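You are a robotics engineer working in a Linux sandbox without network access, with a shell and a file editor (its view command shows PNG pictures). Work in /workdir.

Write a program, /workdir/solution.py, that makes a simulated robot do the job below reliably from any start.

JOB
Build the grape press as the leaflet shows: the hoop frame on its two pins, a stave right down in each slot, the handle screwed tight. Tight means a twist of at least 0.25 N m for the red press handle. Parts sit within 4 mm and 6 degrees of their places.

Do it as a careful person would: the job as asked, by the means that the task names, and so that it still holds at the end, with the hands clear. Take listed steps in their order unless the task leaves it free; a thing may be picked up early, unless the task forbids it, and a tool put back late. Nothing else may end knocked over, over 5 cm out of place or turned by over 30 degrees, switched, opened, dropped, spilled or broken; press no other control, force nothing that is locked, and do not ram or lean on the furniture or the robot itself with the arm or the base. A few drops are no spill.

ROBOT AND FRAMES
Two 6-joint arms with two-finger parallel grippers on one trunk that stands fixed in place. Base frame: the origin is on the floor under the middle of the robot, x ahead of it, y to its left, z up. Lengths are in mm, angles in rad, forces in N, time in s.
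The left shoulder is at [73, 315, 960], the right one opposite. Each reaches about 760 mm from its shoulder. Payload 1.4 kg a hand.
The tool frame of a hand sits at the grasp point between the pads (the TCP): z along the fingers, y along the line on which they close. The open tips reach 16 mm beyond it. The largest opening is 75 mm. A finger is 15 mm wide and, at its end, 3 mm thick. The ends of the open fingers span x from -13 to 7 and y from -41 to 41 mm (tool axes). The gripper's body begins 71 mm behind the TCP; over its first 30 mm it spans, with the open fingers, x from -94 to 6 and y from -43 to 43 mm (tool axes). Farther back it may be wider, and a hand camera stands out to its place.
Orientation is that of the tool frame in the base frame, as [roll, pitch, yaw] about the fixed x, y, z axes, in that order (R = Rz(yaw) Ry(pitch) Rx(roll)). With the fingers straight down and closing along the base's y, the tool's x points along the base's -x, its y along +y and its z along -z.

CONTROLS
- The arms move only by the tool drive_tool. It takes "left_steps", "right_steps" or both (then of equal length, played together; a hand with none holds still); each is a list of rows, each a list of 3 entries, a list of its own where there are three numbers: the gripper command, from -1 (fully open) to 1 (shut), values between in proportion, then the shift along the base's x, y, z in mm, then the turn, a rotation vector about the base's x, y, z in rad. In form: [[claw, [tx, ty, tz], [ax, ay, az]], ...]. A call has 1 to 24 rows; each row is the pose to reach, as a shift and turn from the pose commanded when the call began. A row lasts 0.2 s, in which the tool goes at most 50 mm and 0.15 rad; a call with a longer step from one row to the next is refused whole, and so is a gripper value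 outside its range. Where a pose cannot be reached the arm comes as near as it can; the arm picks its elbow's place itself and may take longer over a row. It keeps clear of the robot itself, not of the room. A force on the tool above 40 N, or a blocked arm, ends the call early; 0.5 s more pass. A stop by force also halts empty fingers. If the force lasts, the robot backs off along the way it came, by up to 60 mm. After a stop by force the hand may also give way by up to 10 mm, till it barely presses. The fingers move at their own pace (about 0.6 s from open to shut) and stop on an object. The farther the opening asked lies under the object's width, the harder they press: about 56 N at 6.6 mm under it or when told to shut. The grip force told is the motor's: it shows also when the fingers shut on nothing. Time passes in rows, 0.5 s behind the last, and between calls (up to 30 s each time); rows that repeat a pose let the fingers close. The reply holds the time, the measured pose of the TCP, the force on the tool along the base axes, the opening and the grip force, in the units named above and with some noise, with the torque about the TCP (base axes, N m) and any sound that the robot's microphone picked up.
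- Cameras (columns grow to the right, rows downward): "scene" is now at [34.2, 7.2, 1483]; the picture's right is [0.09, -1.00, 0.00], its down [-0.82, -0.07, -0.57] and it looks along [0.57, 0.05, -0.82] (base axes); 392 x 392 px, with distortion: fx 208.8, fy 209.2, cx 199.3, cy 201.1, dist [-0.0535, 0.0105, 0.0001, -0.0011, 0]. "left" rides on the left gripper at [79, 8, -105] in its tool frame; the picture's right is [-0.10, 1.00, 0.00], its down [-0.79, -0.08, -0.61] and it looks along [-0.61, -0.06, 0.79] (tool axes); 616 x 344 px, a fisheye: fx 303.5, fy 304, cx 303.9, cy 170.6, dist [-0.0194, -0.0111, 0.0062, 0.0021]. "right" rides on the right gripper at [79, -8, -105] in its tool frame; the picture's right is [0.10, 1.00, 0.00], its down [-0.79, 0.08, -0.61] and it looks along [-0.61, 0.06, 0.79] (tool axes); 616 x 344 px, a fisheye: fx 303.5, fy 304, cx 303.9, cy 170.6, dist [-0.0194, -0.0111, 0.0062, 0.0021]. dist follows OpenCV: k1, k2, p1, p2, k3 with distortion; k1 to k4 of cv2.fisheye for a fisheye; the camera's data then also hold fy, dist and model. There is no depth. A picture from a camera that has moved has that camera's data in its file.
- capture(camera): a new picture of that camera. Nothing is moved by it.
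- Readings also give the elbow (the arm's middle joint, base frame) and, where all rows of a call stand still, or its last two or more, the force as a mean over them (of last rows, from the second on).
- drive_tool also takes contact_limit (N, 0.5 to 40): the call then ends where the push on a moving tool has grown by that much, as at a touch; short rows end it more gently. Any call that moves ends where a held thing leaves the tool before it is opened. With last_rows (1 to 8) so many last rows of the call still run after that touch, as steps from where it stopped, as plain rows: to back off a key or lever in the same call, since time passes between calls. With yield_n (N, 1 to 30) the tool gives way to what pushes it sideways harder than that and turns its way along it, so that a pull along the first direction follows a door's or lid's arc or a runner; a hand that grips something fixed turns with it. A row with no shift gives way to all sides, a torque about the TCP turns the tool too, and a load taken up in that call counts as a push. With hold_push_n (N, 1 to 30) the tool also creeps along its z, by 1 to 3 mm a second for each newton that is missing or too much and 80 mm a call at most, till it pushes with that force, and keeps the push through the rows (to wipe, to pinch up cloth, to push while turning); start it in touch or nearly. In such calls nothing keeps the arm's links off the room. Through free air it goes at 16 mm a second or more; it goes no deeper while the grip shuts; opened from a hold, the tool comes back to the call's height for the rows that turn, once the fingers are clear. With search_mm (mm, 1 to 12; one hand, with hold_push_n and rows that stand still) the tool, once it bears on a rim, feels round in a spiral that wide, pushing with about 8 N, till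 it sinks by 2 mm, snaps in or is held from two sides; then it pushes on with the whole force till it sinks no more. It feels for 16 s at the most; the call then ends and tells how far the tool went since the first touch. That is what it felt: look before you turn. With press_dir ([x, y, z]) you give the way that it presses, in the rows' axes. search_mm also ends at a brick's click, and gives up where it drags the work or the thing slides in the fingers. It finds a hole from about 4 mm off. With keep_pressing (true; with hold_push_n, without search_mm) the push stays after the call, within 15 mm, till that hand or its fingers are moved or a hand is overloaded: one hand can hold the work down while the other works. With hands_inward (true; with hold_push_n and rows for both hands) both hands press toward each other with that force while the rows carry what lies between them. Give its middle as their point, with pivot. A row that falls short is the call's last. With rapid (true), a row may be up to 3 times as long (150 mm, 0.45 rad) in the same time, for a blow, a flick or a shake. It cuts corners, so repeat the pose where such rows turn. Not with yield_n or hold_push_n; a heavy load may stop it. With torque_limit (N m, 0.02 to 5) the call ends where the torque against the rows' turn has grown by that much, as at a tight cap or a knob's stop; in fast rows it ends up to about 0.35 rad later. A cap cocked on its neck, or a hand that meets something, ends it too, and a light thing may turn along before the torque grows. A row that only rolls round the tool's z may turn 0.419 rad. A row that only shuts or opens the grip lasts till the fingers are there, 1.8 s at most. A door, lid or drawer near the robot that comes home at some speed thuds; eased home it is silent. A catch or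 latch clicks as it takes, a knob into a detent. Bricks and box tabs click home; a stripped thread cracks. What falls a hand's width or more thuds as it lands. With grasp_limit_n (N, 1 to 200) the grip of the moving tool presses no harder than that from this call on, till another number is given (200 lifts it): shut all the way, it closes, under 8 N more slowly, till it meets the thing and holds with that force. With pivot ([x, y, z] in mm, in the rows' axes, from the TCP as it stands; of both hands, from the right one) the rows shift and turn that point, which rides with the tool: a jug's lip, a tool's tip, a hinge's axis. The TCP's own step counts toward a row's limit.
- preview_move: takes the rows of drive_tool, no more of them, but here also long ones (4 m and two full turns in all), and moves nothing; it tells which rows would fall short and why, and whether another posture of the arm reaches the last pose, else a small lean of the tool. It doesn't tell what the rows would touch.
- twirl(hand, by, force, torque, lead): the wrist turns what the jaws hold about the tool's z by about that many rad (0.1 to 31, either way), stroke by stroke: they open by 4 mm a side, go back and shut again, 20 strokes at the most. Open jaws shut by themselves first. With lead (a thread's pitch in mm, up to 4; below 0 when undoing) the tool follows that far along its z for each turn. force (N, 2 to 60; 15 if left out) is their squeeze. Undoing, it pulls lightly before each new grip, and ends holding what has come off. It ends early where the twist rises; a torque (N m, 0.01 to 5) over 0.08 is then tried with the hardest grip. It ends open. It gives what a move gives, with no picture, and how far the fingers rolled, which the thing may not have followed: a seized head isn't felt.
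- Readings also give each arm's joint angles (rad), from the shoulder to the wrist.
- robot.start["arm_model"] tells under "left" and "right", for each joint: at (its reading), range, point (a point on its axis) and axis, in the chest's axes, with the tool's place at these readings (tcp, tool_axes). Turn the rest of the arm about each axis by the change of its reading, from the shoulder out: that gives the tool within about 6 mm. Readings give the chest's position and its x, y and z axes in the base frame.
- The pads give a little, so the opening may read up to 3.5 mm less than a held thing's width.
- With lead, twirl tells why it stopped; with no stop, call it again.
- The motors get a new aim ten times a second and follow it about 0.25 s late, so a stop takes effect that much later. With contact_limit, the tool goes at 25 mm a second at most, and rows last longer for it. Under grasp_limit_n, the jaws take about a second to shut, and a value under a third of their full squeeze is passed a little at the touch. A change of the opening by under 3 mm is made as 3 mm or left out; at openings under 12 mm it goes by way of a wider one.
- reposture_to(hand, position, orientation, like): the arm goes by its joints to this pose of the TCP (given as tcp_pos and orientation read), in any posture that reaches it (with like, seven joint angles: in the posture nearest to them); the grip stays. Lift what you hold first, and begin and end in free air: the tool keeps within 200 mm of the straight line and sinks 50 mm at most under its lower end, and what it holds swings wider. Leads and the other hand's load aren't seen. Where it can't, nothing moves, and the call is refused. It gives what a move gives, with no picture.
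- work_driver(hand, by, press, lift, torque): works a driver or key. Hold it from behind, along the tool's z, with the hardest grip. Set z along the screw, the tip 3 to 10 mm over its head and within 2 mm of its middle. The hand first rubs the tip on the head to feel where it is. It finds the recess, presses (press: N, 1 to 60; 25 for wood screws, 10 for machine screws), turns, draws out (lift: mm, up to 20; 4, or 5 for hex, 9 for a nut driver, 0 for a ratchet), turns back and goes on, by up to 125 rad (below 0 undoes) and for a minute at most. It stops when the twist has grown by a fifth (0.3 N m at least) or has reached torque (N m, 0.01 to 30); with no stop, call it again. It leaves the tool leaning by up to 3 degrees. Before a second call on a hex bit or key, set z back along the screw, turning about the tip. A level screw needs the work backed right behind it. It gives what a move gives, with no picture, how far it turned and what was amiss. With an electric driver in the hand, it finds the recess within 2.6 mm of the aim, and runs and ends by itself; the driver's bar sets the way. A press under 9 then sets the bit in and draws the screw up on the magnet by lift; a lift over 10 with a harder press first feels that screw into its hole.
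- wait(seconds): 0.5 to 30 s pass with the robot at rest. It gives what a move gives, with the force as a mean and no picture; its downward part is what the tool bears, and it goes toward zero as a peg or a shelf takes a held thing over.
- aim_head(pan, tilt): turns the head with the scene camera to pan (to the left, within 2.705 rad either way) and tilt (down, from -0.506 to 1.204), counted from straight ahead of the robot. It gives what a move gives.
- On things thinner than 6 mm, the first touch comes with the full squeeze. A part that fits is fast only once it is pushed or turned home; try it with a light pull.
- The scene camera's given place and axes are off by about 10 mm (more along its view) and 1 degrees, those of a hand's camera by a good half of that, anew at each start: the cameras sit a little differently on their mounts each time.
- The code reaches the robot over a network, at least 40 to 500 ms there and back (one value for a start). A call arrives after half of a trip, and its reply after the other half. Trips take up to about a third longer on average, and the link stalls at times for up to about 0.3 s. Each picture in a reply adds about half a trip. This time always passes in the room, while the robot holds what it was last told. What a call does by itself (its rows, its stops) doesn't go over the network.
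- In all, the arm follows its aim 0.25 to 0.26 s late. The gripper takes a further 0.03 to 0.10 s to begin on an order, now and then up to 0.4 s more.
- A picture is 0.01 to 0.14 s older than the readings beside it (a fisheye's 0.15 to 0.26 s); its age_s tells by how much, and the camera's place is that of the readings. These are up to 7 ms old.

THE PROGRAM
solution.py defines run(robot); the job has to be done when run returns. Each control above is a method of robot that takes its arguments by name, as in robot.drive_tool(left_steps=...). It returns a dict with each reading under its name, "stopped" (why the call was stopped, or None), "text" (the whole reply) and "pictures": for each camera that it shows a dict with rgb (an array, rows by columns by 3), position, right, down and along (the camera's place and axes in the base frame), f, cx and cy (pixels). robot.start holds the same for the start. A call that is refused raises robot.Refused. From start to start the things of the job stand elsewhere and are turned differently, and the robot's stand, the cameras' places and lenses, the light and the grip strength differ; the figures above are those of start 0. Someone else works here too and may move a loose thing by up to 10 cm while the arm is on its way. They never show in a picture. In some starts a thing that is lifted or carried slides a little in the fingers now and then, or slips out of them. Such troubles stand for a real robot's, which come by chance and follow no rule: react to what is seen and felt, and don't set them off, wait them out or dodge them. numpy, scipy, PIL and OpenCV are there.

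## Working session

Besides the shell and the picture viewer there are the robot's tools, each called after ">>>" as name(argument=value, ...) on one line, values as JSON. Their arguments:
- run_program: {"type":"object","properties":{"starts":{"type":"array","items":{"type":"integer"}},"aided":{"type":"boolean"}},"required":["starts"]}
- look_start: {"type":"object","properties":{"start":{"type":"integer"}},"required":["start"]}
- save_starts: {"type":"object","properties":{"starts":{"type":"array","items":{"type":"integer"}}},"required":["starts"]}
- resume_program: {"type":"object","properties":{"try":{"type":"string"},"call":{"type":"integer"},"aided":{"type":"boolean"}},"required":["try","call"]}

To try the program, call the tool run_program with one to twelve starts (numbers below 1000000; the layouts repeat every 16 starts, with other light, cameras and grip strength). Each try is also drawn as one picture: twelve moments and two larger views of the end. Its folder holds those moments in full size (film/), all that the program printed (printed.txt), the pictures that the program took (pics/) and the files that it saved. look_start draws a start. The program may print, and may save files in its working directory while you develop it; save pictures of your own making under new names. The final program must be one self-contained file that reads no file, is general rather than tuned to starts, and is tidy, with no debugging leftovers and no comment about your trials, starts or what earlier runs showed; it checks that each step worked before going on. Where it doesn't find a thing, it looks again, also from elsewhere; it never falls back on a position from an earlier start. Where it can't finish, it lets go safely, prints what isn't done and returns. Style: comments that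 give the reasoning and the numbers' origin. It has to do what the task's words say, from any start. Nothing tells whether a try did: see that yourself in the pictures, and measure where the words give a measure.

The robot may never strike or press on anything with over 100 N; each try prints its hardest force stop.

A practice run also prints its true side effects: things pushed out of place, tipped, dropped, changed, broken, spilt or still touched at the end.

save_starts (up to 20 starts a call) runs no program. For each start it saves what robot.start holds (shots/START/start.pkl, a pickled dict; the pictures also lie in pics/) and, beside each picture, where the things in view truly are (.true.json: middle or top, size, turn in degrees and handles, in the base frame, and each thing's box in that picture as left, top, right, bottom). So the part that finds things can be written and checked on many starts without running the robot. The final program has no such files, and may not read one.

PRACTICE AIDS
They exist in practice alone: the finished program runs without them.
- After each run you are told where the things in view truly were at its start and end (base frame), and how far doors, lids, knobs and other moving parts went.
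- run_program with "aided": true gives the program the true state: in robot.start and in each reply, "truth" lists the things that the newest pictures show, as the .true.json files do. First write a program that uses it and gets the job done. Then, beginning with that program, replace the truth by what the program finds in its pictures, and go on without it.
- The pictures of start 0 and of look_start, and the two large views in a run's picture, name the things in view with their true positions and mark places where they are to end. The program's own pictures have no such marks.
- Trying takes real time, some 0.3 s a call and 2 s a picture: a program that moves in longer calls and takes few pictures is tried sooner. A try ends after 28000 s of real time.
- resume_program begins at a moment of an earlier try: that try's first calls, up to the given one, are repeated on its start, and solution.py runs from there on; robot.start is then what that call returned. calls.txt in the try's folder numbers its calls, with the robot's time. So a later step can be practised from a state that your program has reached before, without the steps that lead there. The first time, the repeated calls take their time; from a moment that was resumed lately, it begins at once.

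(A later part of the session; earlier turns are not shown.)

```bash
cd /workdir; wc -l src/*.py; cat dev/b.sh; ls dev
```

```text
   180 src/a_geom.py
   450 src/b_vision.py
   197 src/c_parts.py
   201 src/d_arm.py
   346 src/e_world.py
   149 src/f_plan.py
   416 src/g_hands.py
   329 src/h_job.py
  2268 total
#!/bin/bash
# dev build: dev/b.sh "args of dev_run" [extra code on stdin with -]
cd /workdir; { cat src/*.py dev/hooks.py | sed "s/^        if merits\[best\] < /        DEV['merits'] = '%.2f vs %.2f' % (merits[best], np.max(merits * others))\n&/"; [ "$2" = "-" ] && cat; echo "def run(robot): dev_run(robot, $1)"; } > solution.py; python -c "import ast;ast.parse(open('/workdir/solution.py').read())"
D.pkl
b.sh
ba.py
cam.py
dry.py
edit.py
hooks.py
kin.py
l.sh
lay.pkl
lay.py
m.png
m1.png
m2.png
mont.py
off.py
ov.py
par.py
plot.py
rec.pkl
sheet.py
st.py
sub.py
t1.py
t2.py
t3.py
t4.py
t5.py
t6.py
t7.py
tri.py
u1.py
u10.py
u2.py
u3.py
u4.py
u5.py
u6.py
u7.py
u9.py
v.py
w.py
x.sh
xlib.py
```

```bash
cd /workdir; cat src/h_job.py
```

```text
# ----------------------------------------------------------------------------------------------
# The job
# ----------------------------------------------------------------------------------------------

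HANDLE_Z = 162.0  # the top of the collar; each part lies on the one before
# Where a fingertip presses on a part that isn't down: how far from its middle, and how high.
PRESS_AT = {'strainer': (24.0, 3.4), 'board': (28.0, 15.4), 'block': (20.0, 18.0), 'collar': (13.0, 22.0), 'frame': (74.0, FRAME_TOP)}
CRANK = np.array([-2.0, 0.0, 2.0])  # the spot of the shut fingers that bears on the handle's rod; nearer the tips they ride over it
CRANK_AT = 42.0  # from the spindle: between the hub and the ball


def misfit(part, place):
    """By how much a part stands higher than its place, leans, and is turned."""
    off = inv(place.local) @ part.local
    return off[2, 3], np.linalg.norm(off[:2, 2]), abs(wrap(bearing(off[:3, 0]), np.pi)) * (place.turns is BOTH_WAYS)


class Job(Mover):

    @property
    def base(self):
        return self.world.one('base')

    def survey(self):
        """Finds all parts with the head's camera, and sets each arm's camera right against them."""
        world = self.world
        for arm in self.arms:
            self.park(arm)
        world.discover(world.survey_view())
        for base, arm in itertools.product(world.all('base'), self.arms):
            self.back = base.at @ toward(world.ahead) + 20.0
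            for _ in self.inspect(arm, base.at + 40.0 * UP, (380.0, 450.0, 520.0)):
                view, seen = world.look(arm, base)
                if base in seen:
                    world.discover(view)
                    break
        self.search()
        self.back = self.base.at @ toward(world.ahead) + 20.0
        self.top = np.concatenate([hull(world.table(surely=True))] + [body.footprint() for body in world.standing()])

    def best_shift(self):
        """Where to slide the base, and the small parts that lie in that way.

        The arm that takes the staves must reach all slots, which it does well up to 500 mm from the spindle and
        hardly at 560. The other parts can be handed over if their arm is too far, but that takes time."""
        world, base = self.world, self.base
        shifts = np.r_[np.zeros((1, 3)), np.mgrid[-240.0:240.0:12.0, -240.0:240.0:12.0, 0:1].reshape(3, -1).T]
        spots, far = base.at + shifts, np.linalg.norm(shifts, axis=1)
        stave_arm = self.nearest_arm(world.one('rack').at)
        parts_arm = self.nearest_arm(np.mean([body.at for body in world.standing() if body.kind in SMALL], 0))
        cost = (2.0 * (np.maximum(stave_arm.distance(spots) - 485.0, 0.0) / 50.0) ** 2 + 1.2 * ramp(parts_arm.distance(spots), 505.0, 600.0)
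                + 0.2 * (far > 0.0) + 0.002 * far)
        cost[(depth_in(self.top, spots) < PAN_RADIUS) & (far > 0.0)] = np.inf  # its feet stand under the rim
        hits = in_the_way(world, base, shifts)
        best = np.argmin(cost + sum(np.where(hit, 0.25 if other.kind in SMALL else np.inf, 0.0) for other, hit in hits.items()))
        return shifts[best], [other for other, hit in hits.items() if hit[best]]

    def bring_base(self):
        base = self.base
        for _ in range(8):
            shift, blockers = self.best_shift()
            if np.linalg.norm(shift) < 25.0:
                return
            if blockers:
                swept = hull([base.footprint() + along * shift[:2] + 12.0 * toward(a)[:2] for along in (0, 1) for a in yaws(90, 360)])
                if not self.set_aside(blockers[0], None, [swept]):
                    raise Setback(f'there is no room for the {blockers[0].kind} that is in the way of the base')
            elif not self.pull(base, base.at + shift):
                raise Setback('the base cannot be pulled nearer')

    def loose(self, kind):
        return [part for part in self.world.all(kind) if part.parent is not self.base]

    def placed(self, kind, place):
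        """The part that has been put in the place, or None."""
        apart = {part: np.abs(part.local[:3, 3] - place.local[:3, 3]) for part in self.world.all(kind) if part.parent is self.base}
        return next((part for part, d in apart.items() if max(d[:2]) < 15.0 and (kind != 'block' or d[2] < 9.0)), None)

    def install(self, kind, place, order):
        """Brings a part of the kind to the place, unless one is there, and sees to it that it sits right."""
        if self.placed(kind, place) is None:
            if len(self.world.all(kind)) < 12 and kind == 'stave':
                self.seek_stave()
            for body in [self.base] + self.loose(kind):
                if body in self.world.unturned:
                    self.see(self.nearest_arm(body.at), body)
            self.put(self.fetch(sorted(self.loose(kind), key=order), place), place)
        self.put_right(self.placed(kind, place), place)

    def put_right(self, part, place):
        """Presses, turns or puts in anew a part that doesn't sit right."""
        if part not in self.world.sure:
            self.expect(part, place, wrap(part.yaw - bearing(pose_of(place)[:3, 0])))
            self.see(self.nearest_arm(part.at), part, hanging=place.entry - 10.0)
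        for tries in range(6):
            high, tilt, turn = misfit(part, place)
            # The job allows 4 mm and 6 degrees; the rest is left for the error of the look. The wide frame leans least.
            if high < (3.0 if tries == 0 else 4.0) and tilt < (0.035 if part.kind == 'frame' else 0.07):
                if turn < 0.055 or part.kind != 'block':
                    return
                self.square(part, place)
            elif tries % 3 < 2:
                self.press_down(part, place)
            elif (grip := self.take(part, place)) is not None:
                self.put(grip, place)
        raise Setback(f'the {part.kind} does not sit right')

    def press_down(self, part, place):
        def options():
            inward = [bearing(arm.axis - part.at) for arm in self.arms]
            if part.kind == 'stave':
                points = [apply(part.T, [0.0, 0.0, STAVE_LENGTH])]
            else:
                points = [apply(part.T, PRESS_AT[part.kind][0] * toward(angle) + PRESS_AT[part.kind][1] * UP) for angle in yaws(180, 360)]
            return [(tilt, tips_at(point, angle + np.pi + swing, tilt), np.zeros(3))
                    for point in points for angle in inward for swing in (0.0, -0.6, 0.6) for tilt in TILTS[:9]]

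        touched = self.touch(part, options, 0.0, ignore=[part])
        if touched is None:
            raise Setback(f'the {part.kind} stands too high and is out of reach')
        arm = touched[0]
        for force in (3.0, 6.0):
            arm.follow([arm.solve(arm.T)] * 3, wrench_of(-force * UP, arm.T[:3, :3] @ TIPS))
        arm.follow([arm.solve(arm.T)] * 2)
        arm.slide(45.0 * UP)
        self.expect(part, place, wrap(part.yaw - bearing(pose_of(place)[:3, 0])))
        self.see(arm, part, hanging=place.entry - 10.0)

    def square(self, block, place):
        """Turns a block into line about the spindle, by closing the fingers on its end."""
        hold = Hold(0.0, -30.0, 0.0, 8.0, 34.0, 52.0)
        touched = self.touch(self.base, lambda: [(0.5 * tilt, spun(pose_of(place), turn) @ tool_on(hold, tilt), np.zeros(3))
                                                 for turn in BOTH_WAYS for tilt in TILTS[:-2]], hold.opening)
        if touched is None:
            raise Setback('the block is askew and out of reach')
        arm = touched[0]
        arm.open_to(hold.width - 2.0)
        arm.open_to(hold.opening)
        self.expect(block, place)
        arm.slide(45.0 * UP)
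        self.see(arm, block)

    def on_spindle(self, kind, z, yaw=0.0):
        entry = SPINDLE_TOP + 10.0 - z
        return Place(self.base, upright(0.0, 0.0, z, yaw), entry, min(66.0, entry - 30.0), ALIKE[kind])

    def stack(self, kind, z, yaw=0.0):
        # The part nearest to the base is most in the way.
        self.install(kind, self.on_spindle(kind, z, yaw), lambda part: np.linalg.norm(part.at - self.base.at))

    def check_blocks(self):
        """Fingers pass close by the two upper blocks, and may have turned them."""
        for k in (1, 2):
            place = self.on_spindle('block', 86.0 + 18.0 * k, k * np.pi / 2)
            block = self.placed('block', place)
            self.world.put(block, block.T, self.base, doubt(0.6, 0.5, 0.3, 5.0))
            self.put_right(block, place._replace(entry=0.0))

    def seat_frame(self):
        self.world.unturned.add(self.base)  # the pins leave little room for an error in its yaw
        self.install('frame', Place(self.base, upright(0.0, 0.0, PAN_FLOOR), SPINDLE_TOP + 11.0 - PAN_FLOOR, 0.0, BOTH_WAYS, 5.5), id)

    def set_stave(self, slot):
        angle = slot * np.pi / 6
        place = Place(self.base, upright(*(SLOT_AT * toward(angle))[:2], PAN_FLOOR, angle + np.pi / 2), FRAME_TOP + 9.0, 36.0, BOTH_WAYS)
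        # The staves nearest to the base are kept for last: only they may be within reach of both arms.
        self.install('stave', place, lambda part: -np.linalg.norm(part.at - self.base.at))

    def start_handle(self):
        """Sets the handle on the spindle's tip and turns it on, pressing lightly, as far as the wrist goes."""
        place = Place(self.base, upright(0.0, 0.0, HANDLE_Z), SPINDLE_TOP + 10.0 - HANDLE_Z, 10.0, ANY_WAY)
        if self.placed('handle', place) is not None:
            return
        grip = self.fetch([self.world.one('handle')], place)
        arm, room = grip.arm, Room(self.world, grip.arm)

        def cost(turn):
            poses = [self.tool_over(grip._replace(place_turn=turn), place, lift) for lift in (8.0, place.entry)]
            return awkwardness(arm, poses) if room.gap(poses[0], grip.hold.opening) > 3.0 else np.inf

        limit = cost(grip.place_turn) + 0.7
        last, first = (list(itertools.takewhile(lambda turn: cost(turn) <= limit, grip.place_turn + way * yaws(5, 65)))[-1] for way in (-1, 1))
        self.enter(grip._replace(place_turn=first), place, 20.0)  # it comes to rest on the thread after 16 mm
        on = shifted(arm.pose_at(arm.aim), -arm.shortfall()[2] * UP)
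        about = upright(*self.base.at)
        with contextlib.suppress(Setback):  # once on the thread, it must not be lifted again
            arm.follow([arm.aim] + [arm.solve(spun(about, -turn) @ inv(about) @ on) for turn in np.arange(0.0, first - last, 0.075)], wrench_of(-3.0 * UP))
            arm.follow([arm.aim])
        here = upright(0.0, 0.0, arm.load.at[2] - TABLE_Z, arm.load.yaw - self.base.yaw)
        self.let_go(grip._replace(place_turn=0.0), place._replace(local=here, entry=0.0))

    def crank_pose(self, arm, angle, z, tilt):
        R = tool_axes(bearing(self.base.at - arm.axis), tilt)
        return pose(R, self.base.at + CRANK_AT * toward(angle) + (z + HANDLE_ARM_Z) * UP - R @ CRANK)

    def crank_angle(self, arm):
        return bearing(apply(arm.T, CRANK) - self.base.at)

    def engage(self):
        """Lowers shut fingers midway between the rods, behind the one that runs away from the arm or to its left.
        Returns the arm, the fingers' angle about the spindle and their tilt."""
        handle, arm = self.world.one('handle'), self.nearest_arm(self.base.at)
        if handle in self.world.unturned:
            self.see(arm, handle)
        z, heading, room = handle.local[2, 3], bearing(self.base.at - arm.axis), Room(self.world, arm, ignore=[handle, *self.arms])
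        # At about 40 degrees the hand's body passes over the hub, and its camera over the staves.
        for tilt in np.radians([40, 35, 45, 30, 50, 25]):
            circle = [self.crank_pose(arm, angle, HANDLE_Z, tilt) for angle in yaws(30, 360)]
            if awkwardness(arm, circle) < 1.0 and min(room.gap(T, 0.0) for T in circle) > 3.0:
                break
        else:
            raise Setback('the fingers cannot go round the spindle')
        angle = heading + 0.2 + (handle.yaw - heading - 0.2) % np.pi + np.pi / 2
        self.travel(arm, self.crank_pose(arm, angle, z + 45.0, tilt), 0.0)
        if arm.slide(-45.0 * UP, insist=2.0)[2] < -5.0:
            arm.slide(45.0 * UP)
            self.world.unturned.add(handle)
            raise Setback('the fingers came down on the handle')
        return arm, angle, tilt

    def engaged(self, arm, z):
        """Whether the fingers are still on the circle on which they bear on a rod of the handle at the height z."""
        spot = apply(arm.T, CRANK) - self.base.at
        return abs(np.hypot(*spot[:2]) - CRANK_AT) < 10.0 and spot[2] - z - HANDLE_ARM_Z < 7.5

    def disengage(self, arm, tilt):
        handle, angle = self.world.one('handle'), self.crank_angle(arm)
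        z = handle.local[2, 3]
        arm.follow([arm.solve(self.crank_pose(arm, angle + back, z, tilt)) for back in (0.0, 0.0, 0.2, 0.4)])
        arm.slide(45.0 * UP)
        self.world.unturned.add(handle)
        self.see(arm, handle)

    def follow_handle(self, arm, z):
        """The rod lies about 0.35 rad ahead of the middle of the fingers that push it."""
        handle = self.world.one('handle')
        self.world.put(handle, upright(*self.base.at[:2], TABLE_Z + z, self.crank_angle(arm) - 0.35), self.base, doubt(0.5, 2.5, 0.7, 12.0))

    def run_down(self):
        """Cranks the handle round with the fingers till it stalls on the collar. The thread's pitch is 2 mm."""
        handle = self.world.one('handle')
        arm, angle, tilt = self.engage()
        heading, z = bearing(self.base.at - arm.axis), handle.local[2, 3]
        for eighth in range(1, 8 * 10):
            angles, z = angle - np.pi / 16 * np.arange(1, 5), max(z - 0.25, HANDLE_Z)
            # 2 N turn the free handle. Pulled toward the arm, the leaning fingers would ride up without a push down.
            forces = [2.0 * toward(a - np.pi / 2) for a in angles]
            arm.follow([arm.solve(self.crank_pose(arm, a, z, tilt)) for a in angles],
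                       np.array([wrench_of(f + np.tan(tilt) * min(f @ toward(heading), 0.0) * UP) for f in forces]))
            angle = angles[-1]
            stalled = wrap(self.crank_angle(arm) - angle) > 0.45  # running free, they lag by 0.15 at most
            if stalled or eighth % 8 == 0:
                self.follow_handle(arm, z)
            if stalled:
                break
            if eighth % 8 == 0:
                self.world.look(arm, handle)
                z = handle.local[2, 3]
        self.disengage(arm, tilt)
        if not stalled or abs(handle.local[2, 3] - HANDLE_Z) > 2.5:
            raise Setback('the handle has not come down on the collar')

    def tighten(self):
        """Pushes the rod with 12 N at 42 mm: twice the twist that is asked for, and too little to slide the base."""
        handle = self.world.one('handle')
        arm, angle, tilt = self.engage()
        angles = angle - np.linspace(0.0, np.pi / 2 - 0.35, 9)
        arm.follow([arm.solve(self.crank_pose(arm, a, HANDLE_Z, tilt)) for a in angles])
        angle = angles[-1]
        forces, before = [3.0, 6.0, 8.0, 10.0, 11.0, 12.0, 12.0, 12.0], np.nan
        while forces and self.engaged(arm, HANDLE_Z):
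            force = forces.pop(0)
            arm.follow([arm.solve(self.crank_pose(arm, angle, HANDLE_Z, tilt))] * 2, wrench_of(force * toward(angle - 0.35 - np.pi / 2)))
            before, angle = angle, self.crank_angle(arm)
        held = self.engaged(arm, HANDLE_Z) and abs(wrap(angle - before)) < 0.08
        self.follow_handle(arm, HANDLE_Z)
        self.disengage(arm, tilt)
        if not held or abs(handle.local[2, 3] - HANDLE_Z) > 2.5:
            raise Setback('the handle did not stand up to the push')

    def steps(self):
        return ([('survey', self.survey, ()), ('base', self.bring_base, ()),
                 ('strainer', self.stack, ('strainer', 34.0)), ('board', self.stack, ('board', 56.0))]
                + [(f'block {k + 1}', self.stack, ('block', 86.0 + 18.0 * k, k * np.pi / 2)) for k in range(3)]
                + [('frame', self.seat_frame, ()), ('blocks in line', self.check_blocks, ())]
                + [(f'stave {k + 1}', self.set_stave, (k,)) for k in range(12)]
                + [('blocks in line', self.check_blocks, ()), ('collar', self.stack, ('collar', 140.0)), ('handle', self.start_handle, ()),
                   ('running the handle down', self.run_down, ()), ('tightening', self.tighten, ())])

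    def withdraw(self):
        for arm in self.arms:
            if arm not in self.parked:
                self.free_hand(arm)
        for arm in self.arms:
            self.park(arm)

    def recover(self):
        """Frees the hands, and finds anew what is not where it was."""
        world = self.world
        self.withdraw()
        view, seen = world.look(None)
        world.sure -= {body for body in world.standing() if body not in seen}
        world.discover(view)
        self.search()

    def attempt(self, name, step, arguments):
        """Does a step, with a fresh start after each setback. Returns whether it is done."""
        for tries in range(6):
            try:
                if tries and self.top is not None:
                    self.recover()
                step(*arguments)
                return True
            except Setback as setback:
                print(f'{name}: {setback}')
        return False


def run(robot):
    job = Job(robot)
    steps = job.steps()
    left = [name for name, _, _ in itertools.dropwhile(lambda step: job.attempt(*step), steps)]
    try:
        job.withdraw()
    except Setback as setback:
        print(f'withdrawing: {setback}')
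    print('Not done: ' + ', '.join(left) if left else 'The press is built.')
```

```bash
cd /workdir; cat src/g_hands.py
```

```text
# ----------------------------------------------------------------------------------------------
# Handling the parts
# ----------------------------------------------------------------------------------------------

class Hands:
    """Moving about, looking, taking and putting. One arm works at a time; the other waits aside."""

    def __init__(self, robot):
        self.world = World(robot)
        self.arms, self.parked, self.grip = self.world.arms, set(), None
        self.back = np.inf  # how far ahead the base stood at first: the leaflet stands behind that

    def nearest_arm(self, point):
        return min(self.arms, key=lambda arm: arm.distance(point))

    def park(self, arm):
        """Folds the arm to its own side, out of the head camera's view of the job."""
        if arm not in self.parked:
            arm.resync()
            side = np.sign(arm.axis[1])
            azimuth = side * max(1.25, 1.3 + side * self.world.ahead)
            goal = joints_for(arm.side, pose(tool_axes(azimuth, 0.0), arm.axis + 230.0 * toward(azimuth) + 1020.0 * UP))
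            arm.follow(Room(self.world, arm).route(goal, arm.width, pace=45.0))
            self.parked.add(arm)

    def travel(self, arm, T, opening=None, rounds=1):
        for other in self.arms:
            if other is not arm:
                self.park(other)
        self.parked.discard(arm)
        arm.resync()
        path = Room(self.world, arm).route(arm.solve(T), max(arm.width, opening or 0.0))
        if opening is not None:
            arm.aim_grip(opening)
        arm.settle(T, path, rounds)

    def viewpoints(self, arm, target, distances=(330.0, 280.0, 400.0)):
        """Poses, the best first, from which the arm's camera sees the target between or under the fingers."""
        room, options = Room(self.world, arm, ignore=self.arms), []
        for far, swing, tilt in itertools.product(distances, (0.0, -0.4, 0.4, -0.8, 0.8, -1.4, 1.4), (-0.25, 0.0, 0.2, 0.4, 0.55)):
            R = tool_axes(bearing(target - arm.axis) + swing, tilt)
            T = pose(R, target - R @ (CAMERA + far * unit([-0.4, 0.0, 0.9])))
            cost = awkwardness(arm, [T]) + 0.3 * tilt + 0.4 * (tilt < 0.0) + 0.004 * abs(far - distances[0])
            if (cost < np.inf and arm.distance(T[:3, 3]) > 200.0 and T[:3, 3] @ toward(self.world.ahead) < self.back + 100.0
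                    and room.gap(T, OPEN) >= room.AMPLE):
                options.append((cost, swing, T))
        options.sort(key=lambda option: option[0])
        swings = [swing for _, swing, _ in options]
        return [T for k, (_, swing, T) in enumerate(options) if swing not in swings[:k]]

    def inspect(self, arm, target, distances=(330.0, 280.0, 400.0)):
        """Goes to one viewpoint after the other, for as long as the caller wants more."""
        for T in self.viewpoints(arm, target, distances):
            self.travel(arm, T, OPEN)
            yield T

    def see(self, arm, part, hanging=0.0):
        """Measures a part from where the arm is, or else from elsewhere."""
        T, covariance = part.local.copy(), self.world.filter.own_doubt(part).copy()
        for _ in itertools.chain([None], itertools.islice(self.inspect(arm, part.middle, (260.0, 330.0)), 3)):
            seen = self.world.look(arm, part, hanging=hanging)[1]
            if part in seen and (part.parent is None or part.parent in seen):
                return
            if part.parent is not None:
                self.world.put(part, part.parent.T @ T, part.parent, covariance)
        raise Setback(f'the {part.kind} is not to be seen where it should be')

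    def expect(self, part, place, turn=0.0):
        """Notes a part as lying in its place, with the doubt of one that has just been let go."""
        self.world.put(part, spun(pose_of(place), turn), place.parent, doubt(1.0, 0.0, 0.0, 3.0) if place.parent is None else doubt(0.6, 2.0, 1.0, 3.0))

    def sight(self, arm, part):
        """Looks at a part that is about to be touched. Returns how far it is from where it was thought to be."""
        was = apply(inv(arm.T) @ part.T, part.shape.box)
        self.world.filter.widen(part, doubt(1.0, 0.0, 0.0, 1.0))
        if part in self.world.look(arm, part)[1]:
            return np.linalg.norm(apply(inv(arm.T) @ part.T, part.shape.box) - was, axis=1).max()
        self.world.sure.discard(part)
        self.see(arm, part)
        return np.inf

    def take(self, part, place):
        """Takes the part with a grip that suits its place, and lifts it. Returns the Grip, or None if none suits."""
        world = self.world
        for _ in range(4):
            grip = choose_grip(world, self.arms, part, place)
            if grip is None:
                return None
            arm = grip.arm

            def tool(lift):
                return shifted(spun(part.T, grip.turn) @ grip.G, lift * UP)

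            self.travel(arm, tool(55.0), grip.hold.opening)
            if self.sight(arm, part) > 25.0:
                continue
            over = part.shape.box[1, 2] - grip.hold.tips + 9.0
            arm.settle(tool(over), arm.line(tool(over), 15.0), rounds=1)
            if self.sight(arm, part) < 10.0:
                break
        else:
            raise Setback(f'the {part.kind} does not stay put')
        arm.settle(tool(over))
        if arm.slide(-over * UP, 9.0, insist=2.0)[2] < -6.0:
            arm.slide(over * UP)
            raise Setback(f'the fingers came down on the {part.kind}')
        arm.open_to(0.0)
        if not -5.0 < arm.width - grip.hold.width < 3.0:
            arm.open_to(grip.hold.opening)
            arm.slide(over * UP)
            raise Setback(f'the fingers missed the {part.kind}')
        # The pads centre and square the part; along them it stays as it stood.
        slip = step_between(np.eye(4), inv(arm.T) @ spun(part.T, grip.turn) @ grip.G) * [1, 0, 1, 0, 1, 0]
        held = moved(np.eye(4), slip) @ inv(grip.G)
        # A part that is taken out of the press again must come all the way up.
        lift = 55.0 if part.parent is not place.parent or part.parent is None else max(pose_of(place)[2, 3] + place.entry - part.at[2], 20.0)
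        world.put(part, arm.T @ held, arm, carried(np.diag([1.0, 0.4, 1.0, 0.01, 0.025, 0.01]) ** 2, held[:3, 3] - PINCH))
        arm.load, self.grip = part, grip
        arm.slide(lift * UP)
        self.check_load(arm)
        return grip

    def check_load(self, arm):
        """Looks, and measures how the load sits in the fingers. Returns what was seen."""
        part = arm.load
        seen = self.world.look(arm, part)[1]
        if part not in seen:
            raise Setback(f'the {part.kind} is not in the fingers as it was')
        return seen

    @staticmethod
    def tool_over(grip, place, lift):
        return shifted(spun(pose_of(place), grip.place_turn), lift * UP) @ inv(grip.arm.load.local)

    def bring_over(self, grip, place):
        """Holds the load truly over its place."""
        arm = grip.arm
        for _ in range(3):
            self.check_load(arm)
            T = self.tool_over(grip, place, place.entry)
            far = np.linalg.norm(step_between(arm.T, T) * [1, 1, 1, 100, 100, 100])
            if far > 40.0:
                self.travel(arm, T)
            else:
                arm.settle(T, arm.line(T, 12.0) if far > 8.0 else ())
            if far < 4.0:
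                break

    def enter(self, grip, place, depth):
        """Carries the load over and lowers it by the depth. Where it meets a rim, it comes up and is aimed anew.
        A stave may have swung between the pads unseen; each guess at that moves its foot by 4.5 mm, a slot's leeway."""
        arm, part = grip.arm, grip.arm.load
        self.travel(arm, self.tool_over(grip, place, place.entry))
        for swing in (0.0, 0.0, 0.045, -0.09, 0.135, -0.18, 0.09) if part.kind == 'stave' else (0.0,) * 4:
            part.local = shifted(pose(rot_y(swing), np.zeros(3)) @ shifted(part.local, -PINCH), PINCH)
            self.bring_over(grip, place)
            if arm.slide(-depth * UP, 6.0, insist=1.0)[2] > -8.0:
                return
            arm.slide(depth * UP)
        raise Setback(f'the {part.kind} does not go in')

    def find_pins(self, grip, place):
        """Lowers the frame all the way. Where it stays on top of its pins, it comes up and is turned a little."""
        arm = grip.arm
        for turn in (0.0, 0.04, -0.04, 0.08, -0.08, 0.0):
            if arm.shortfall()[2] > -7.0:
                return
            arm.slide(30.0 * UP)
            self.check_load(arm)
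            arm.settle(self.tool_over(grip._replace(place_turn=grip.place_turn + turn), place, 30.0))
            arm.slide(-30.0 * UP, 6.0, insist=2.0)
        raise Setback('the frame does not go on its pins')

    def put(self, grip, place):
        """Lowers the load into its place as far as the hand has room, and lets go."""
        arm = grip.arm
        self.enter(grip, place, 26.0)
        room, release = Room(self.world, arm), place.slack
        for lift in np.arange(place.slack, -0.1, -2.0):
            poses = [self.tool_over(grip, place, lift - down) for down in (0.0, 4.0)]
            if awkwardness(arm, poses) == np.inf or min(room.gap(T, grip.hold.opening) for T in poses) < 2.5:
                break
            release = lift
        with contextlib.suppress(Setback):  # the load is guided by now, and what becomes of it will be seen
            arm.slide((release + 26.0 - place.entry) * UP, 10.0, insist=2.0)
        if arm.load.kind == 'frame' and place.parent is not None:
            self.find_pins(grip, place)
        self.let_go(grip, place)

    def let_go(self, grip, place):
        arm, part = grip.arm, grip.arm.load
        clear = self.tool_over(grip, place, max(place.entry, 45.0))[2, 3]
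        arm.load = None
        self.expect(part, place, grip.place_turn)
        arm.follow([arm.aim])
        arm.open_to(min(grip.hold.opening, grip.hold.width + place.play))
        arm.rise(clear - arm.pose_at(arm.aim)[2, 3])
        self.see(arm, part, hanging=place.entry - 10.0)

    def touch(self, part, options, width, ignore=()):
        """Puts the fingertips on the part in the best of the options, which a function gives by what is known
        then (see choose_touch). Returns the arm and its shift; or None if there is no way."""
        for _ in range(4):
            chosen, planned = choose_touch(self.world, options(), width, ignore), part.T
            if chosen is None:
                return None
            arm, T, shift = chosen
            self.travel(arm, shifted(T, 45.0 * UP), width)
            if self.sight(arm, part) < 20.0:
                T = shifted(T, apply(part.T @ inv(planned), T[:3, 3]) - T[:3, 3] + 45.0 * UP)
                arm.settle(T, rounds=2)
                arm.slide(-45.0 * UP, 10.0, insist=2.0)
                return arm, shift
        raise Setback(f'the {part.kind} does not stay put')

    def lift_off(self, arm, part, gone, turn_doubt):
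        """Lifts the fingertips from a part that they have drawn about that far, and looks where it has got to."""
        self.world.put(part, shifted(part.T, gone * [1, 1, 0]), None, doubt(12.0, 0.0, 0.0, turn_doubt))
        arm.rise(55.0)
        self.see(arm, part)


class Mover(Hands):
    """Finding things, and getting them within reach."""

    def __init__(self, robot):
        super().__init__(robot)
        self.top = None  # the outline within which things may be put

    def free_places(self, part, shunned=()):
        """Rows of x, y and yaw at which the part can lie on the table, clear of other things and the shunned outlines."""
        grid, rows = np.mgrid[-200.0:800.0:15.0, -900.0:900.0:15.0].reshape(2, -1).T, []
        grid = grid[(depth_in(self.top, grid) > 20.0) & (grid @ toward(self.world.ahead)[:2] < self.back)]
        for yaw in yaws(20, 180) if ALIKE[part.kind] is BOTH_WAYS else (0.0,):
            outline = turned(hull(np.concatenate(part.shape.corners)), yaw)
            spots = grid[depth_in(self.top, grid[:, None] + outline).min(1) > 8.0]
            for taken in [*shunned] + [other.footprint() for other in self.world.standing() if other is not part]:
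                spots = spots[depth_in(taken[:, None] - outline, spots) < -15.0]
            rows.append(np.c_[spots, np.full(len(spots), yaw)])
        return np.concatenate(rows)

    def spare_places(self, part, arms, shunned=()):
        """Some unlike places, the handiest for the arms first, at which to leave the part for a while."""
        if part.kind == 'stave':
            rack = self.world.one('rack')
            free = [Place(rack, pocket, 34.0, 0.0, BOTH_WAYS) for pocket in POCKETS
                    if all(np.linalg.norm((stave.at - apply(rack.T, pocket[:3, 3]))[:2]) > 20.0
                           for stave in self.world.all('stave') if stave.parent is rack)]
            return sorted(free, key=lambda place: max(arm.distance(pose_of(place)[:3, 3]) for arm in arms))
        rows, chosen = self.free_places(part, shunned), []
        # An arm works best at about 430 mm from its axis, with the fingers heading away from that.
        headings = rows[:, 2] - bearing((rows[:, :2] - arms[0].axis[:2]).T) + np.array([[hold.heading] for hold in HOLDS[part.kind]])
        off = (np.max([np.abs(arm.distance(rows) - 430.0) for arm in arms], 0)
               + 100.0 * np.abs(wrap(headings, np.pi)).min(0) * (ALIKE[part.kind] is BOTH_WAYS))
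        for x, y, yaw in rows[np.argsort(off)]:
            if len(chosen) < 12 and all(np.hypot(x - a, y - b) + 60.0 * abs(wrap(yaw - c, np.pi)) > 40.0 for a, b, c in chosen):
                chosen.append((x, y, yaw))
        return [Place(None, upright(x, y, TABLE_Z, yaw), 30.0, 0.0, ALIKE[part.kind]) for x, y, yaw in chosen]

    def set_aside(self, part, place, shunned=()):
        """Lays the part where it can be taken anew for the place. Returns whether there was such a spot."""
        world, goal = self.world, part.T if place is None else pose_of(place)
        takers = sorted((arm for arm in self.arms if choose_grip(world, [arm], part, None)), key=lambda arm: arm.distance(goal[:3, 3]))
        for giver in sorted(self.arms, key=lambda arm: arm.distance(goal[:3, 3])) if takers else ():
            for between in self.spare_places(part, [giver, takers[0]], shunned):
                grip = self.take(part, between) if choose_grip(world, [giver], part, place, where=pose_of(between)) else None
                if grip is not None:
                    self.put(grip, between)
                    return True
        return False

    def drag(self, part):
        """Draws a small part nearer with shut fingers. Returns whether there was a way."""
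        def options():
            outward = bearing(part.at - self.nearest_arm(part.at).axis)
            shifts = np.array([-far * toward(outward + swing) for far in (75.0, 50.0) for swing in np.arange(-1.2, 1.3, 0.3)])
            # Other small parts in the way are just nudged along.
            costs = shifts @ toward(outward) / 60.0 + sum(np.where(hit, 1.5 if other.kind in SMALL else np.inf, 0.0)
                                                          for other, hit in in_the_way(self.world, part, shifts).items())
            return [(costs[k] + cost, T, shifts[k]) for k in np.argsort(costs)[:8] if costs[k] < np.inf
                    for cost, T in drag_poses(part, outward, shifts[k])]

        touched = self.touch(part, options, 0.0, ignore=[part]) if part.kind in SMALL else None
        if touched is None:
            return False
        arm, shift = touched
        start, began = arm.pose_at(arm.aim), arm.at
        # The tips press down with 4 N, and lead by the 2 N at which such a part then slides.
        press, pull = (wrench_of(force, start[:3, :3] @ TIPS) for force in (-4.0 * UP, 2.2 * unit(shift)))
        with contextlib.suppress(Setback):  # if the part sticks, what has been gained is kept
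            arm.follow([arm.aim] * 3, press, hold=0)
            arm.follow([arm.aim, *arm.line(shifted(start, shift), 8.0)], press + pull)
        arm.follow([arm.solve(shifted(start, (arm.at - began) * [1, 1, 0]))], hold=0)
        self.lift_off(arm, part, arm.at - began, 25.0)
        return True

    def pull(self, base, goal):
        """Pinches a wall on that side of the base, and slides the base to the goal. Returns whether there was a way."""
        def options():
            shift = (goal - base.at) * [1, 1, 0]
            # Held off its line of travel, the base would swing round.
            offs = [abs(wrap(np.arctan2(hold.y, hold.x) + base.yaw - bearing(shift))) for hold in WALLS]
            return [(1.5 * off + 0.3 * tilt + 2.0 * abs(sideways), base.T @ tool_on(hold, tilt, sideways), shift)
                    for hold, off in zip(WALLS, offs) if off < 0.5 for tilt in TILTS[:7] for sideways in (0.0, -0.15, 0.15, -0.3, 0.3)]

        touched = self.touch(base, options, 19.0)
        if touched is None:
            return False
        arm, shift = touched
        way, began = unit(shift), arm.at
        arm.open_to(0.0)
        with contextlib.suppress(Setback):  # if the base sticks, what has been gained is kept
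            for k in range(10):  # the base slides at about 17 N, which stretch the arm by 10 mm
                rest = (began + shift - arm.at) @ way + 10.0
                if rest < 6.0 or not 1.0 < arm.width < 12.0:
                    break
                if k == 0:
                    arm.follow([arm.aim] * 3, wrench_of(10.0 * way), hold=0)
                # Asked for 26 N, the tool creeps by about 4 mm a row.
                arm.drive(np.zeros((int(np.clip(rest / 4.0, 3, 14)), 6)), hold_push_n=26.0, press_dir=way.tolist())
        arm.resync()
        gone = arm.at - began
        arm.open_to(19.0)
        self.world.unturned.add(base)
        self.lift_off(arm, base, gone, 8.0)
        return True

    def fetch(self, parts, place):
        """Takes one of the parts with a grip that suits the place. If there is none, one of them is first laid elsewhere."""
        # Beyond 680 mm the arm is nearly straight, and too unsure to grip.
        for _ in range(3):
            if self.nearest_arm(parts[0].at).distance(parts[0].at) < 680.0 or not self.drag(parts[0]):
                break
        for _ in range(7):
            for part in parts:
                grip = self.take(part, place)
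                if grip is not None:
                    return grip
            if not (any(self.set_aside(part, place) for part in parts)
                    or any(self.drag(part) for part in parts if not choose_grip(self.world, self.arms, part, None))):
                break
        raise Setback(f'no grip gets a {parts[0].kind} to its place')

    def search(self):
        """Goes on looking till every part has been found, and has been confirmed from near."""
        world, world.ghosts = self.world, []
        lookouts = [(arm, arm.axis + far * toward(world.ahead + swing) + TABLE_Z * UP)
                    for arm in self.arms for far in (290.0, 520.0) for swing in (0.0, -0.6, 0.6, -1.2, 1.2)]
        for _ in range(30):
            body = next((body for body in world.standing() if body not in world.sure), None)
            # The small parts are laid out together, so what is missing is likely near the others.
            near = np.mean([other.at for other in world.bodies if other.kind in SMALL] or [np.zeros(3)], 0)
            lookouts.sort(key=lambda lookout: np.linalg.norm(lookout[1] - near) + 1e4 * (depth_in(world.table(), lookout[1]) < -80.0))
            if body is not None:
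                self.confirm(body)
            elif world.missing() and lookouts:
                arm, target = lookouts.pop(0)
                for _ in itertools.islice(self.inspect(arm, target, (400.0, 330.0, 470.0)), 1):
                    world.discover(world.look(arm)[0])
                    world.discover(world.survey_view())  # the arm no longer hides from the head what it did
            else:
                break
        if world.missing():
            raise Setback(f'not to be found: {", ".join(world.missing())}')

    def seek_stave(self):
        """Looks whether a stave that has been lost stands in one of the rack's free pockets."""
        world, rack = self.world, self.world.one('rack')
        arm, stave = self.nearest_arm(rack.at), Body('stave', SHAPES['stave'], np.eye(4))
        for _ in itertools.islice(self.inspect(arm, rack.at + 70.0 * UP), 4):
            view, fits = world.look(arm)[0], []
            for place in self.spare_places(stave, [arm]):
                self.expect(stave, place)
                fits.append((world.try_fit(view, [stave])[0] * (stave.seen >= 50), place))
            match, place = max(fits, key=lambda entry: entry[0])
            if match > 0.65:
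                return self.expect(stave, place)
            world.forget(stave)
        raise Setback('a stave is not to be found')

    def confirm(self, body):
        """Looks at a body from near, and forgets it if it isn't there."""
        world, seen = self.world, []
        for arm in sorted(self.arms, key=lambda arm: arm.distance(body.at)):
            for _ in itertools.islice(self.inspect(arm, body.middle, (330.0, 400.0, 470.0)), 2):
                view, found = world.look(arm)
                world.discover(view)
                seen.append(body in found)
                if body in world.sure:
                    return
        if any(seen) or not seen or any(rider in world.sure for rider in world.group(body)):
            world.sure.add(body)
        else:
            world.forget(body)
            world.ghosts.append(body)

    def free_hand(self, arm):
        """After a setback: lifts the hand clear, and puts down what it still holds."""
        part = arm.load
        if part is not None and arm.width < 4.0:
            self.world.forget(part)
            arm.load = part = None
        if part is None and arm.claw == 1.0 and arm.width > 4.0:
            arm.open_to(arm.width + 12.0)
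        lowest = arm.at[2] - 16.0 if part is None else apply(part.T, part.shape.points)[:, 2].min()
        arm.rise(np.clip(TABLE_Z + SPINDLE_TOP + 10.0 - lowest, 0.0, 45.0 if part is None else 160.0))
        if part is not None:
            self.world.look(arm, part)
            room = Room(self.world, arm, ignore=self.arms)
            for place in self.spare_places(part, [arm]):
                cost, turn = best_turn(room, pose_of(place), place.turns, inv(part.local), (0.0, place.entry), self.grip.hold.opening)
                if cost < np.inf:
                    return self.put(self.grip._replace(place_turn=turn), place)
            raise Setback(f'there is no place for the {part.kind} in the {arm.side} hand')
```

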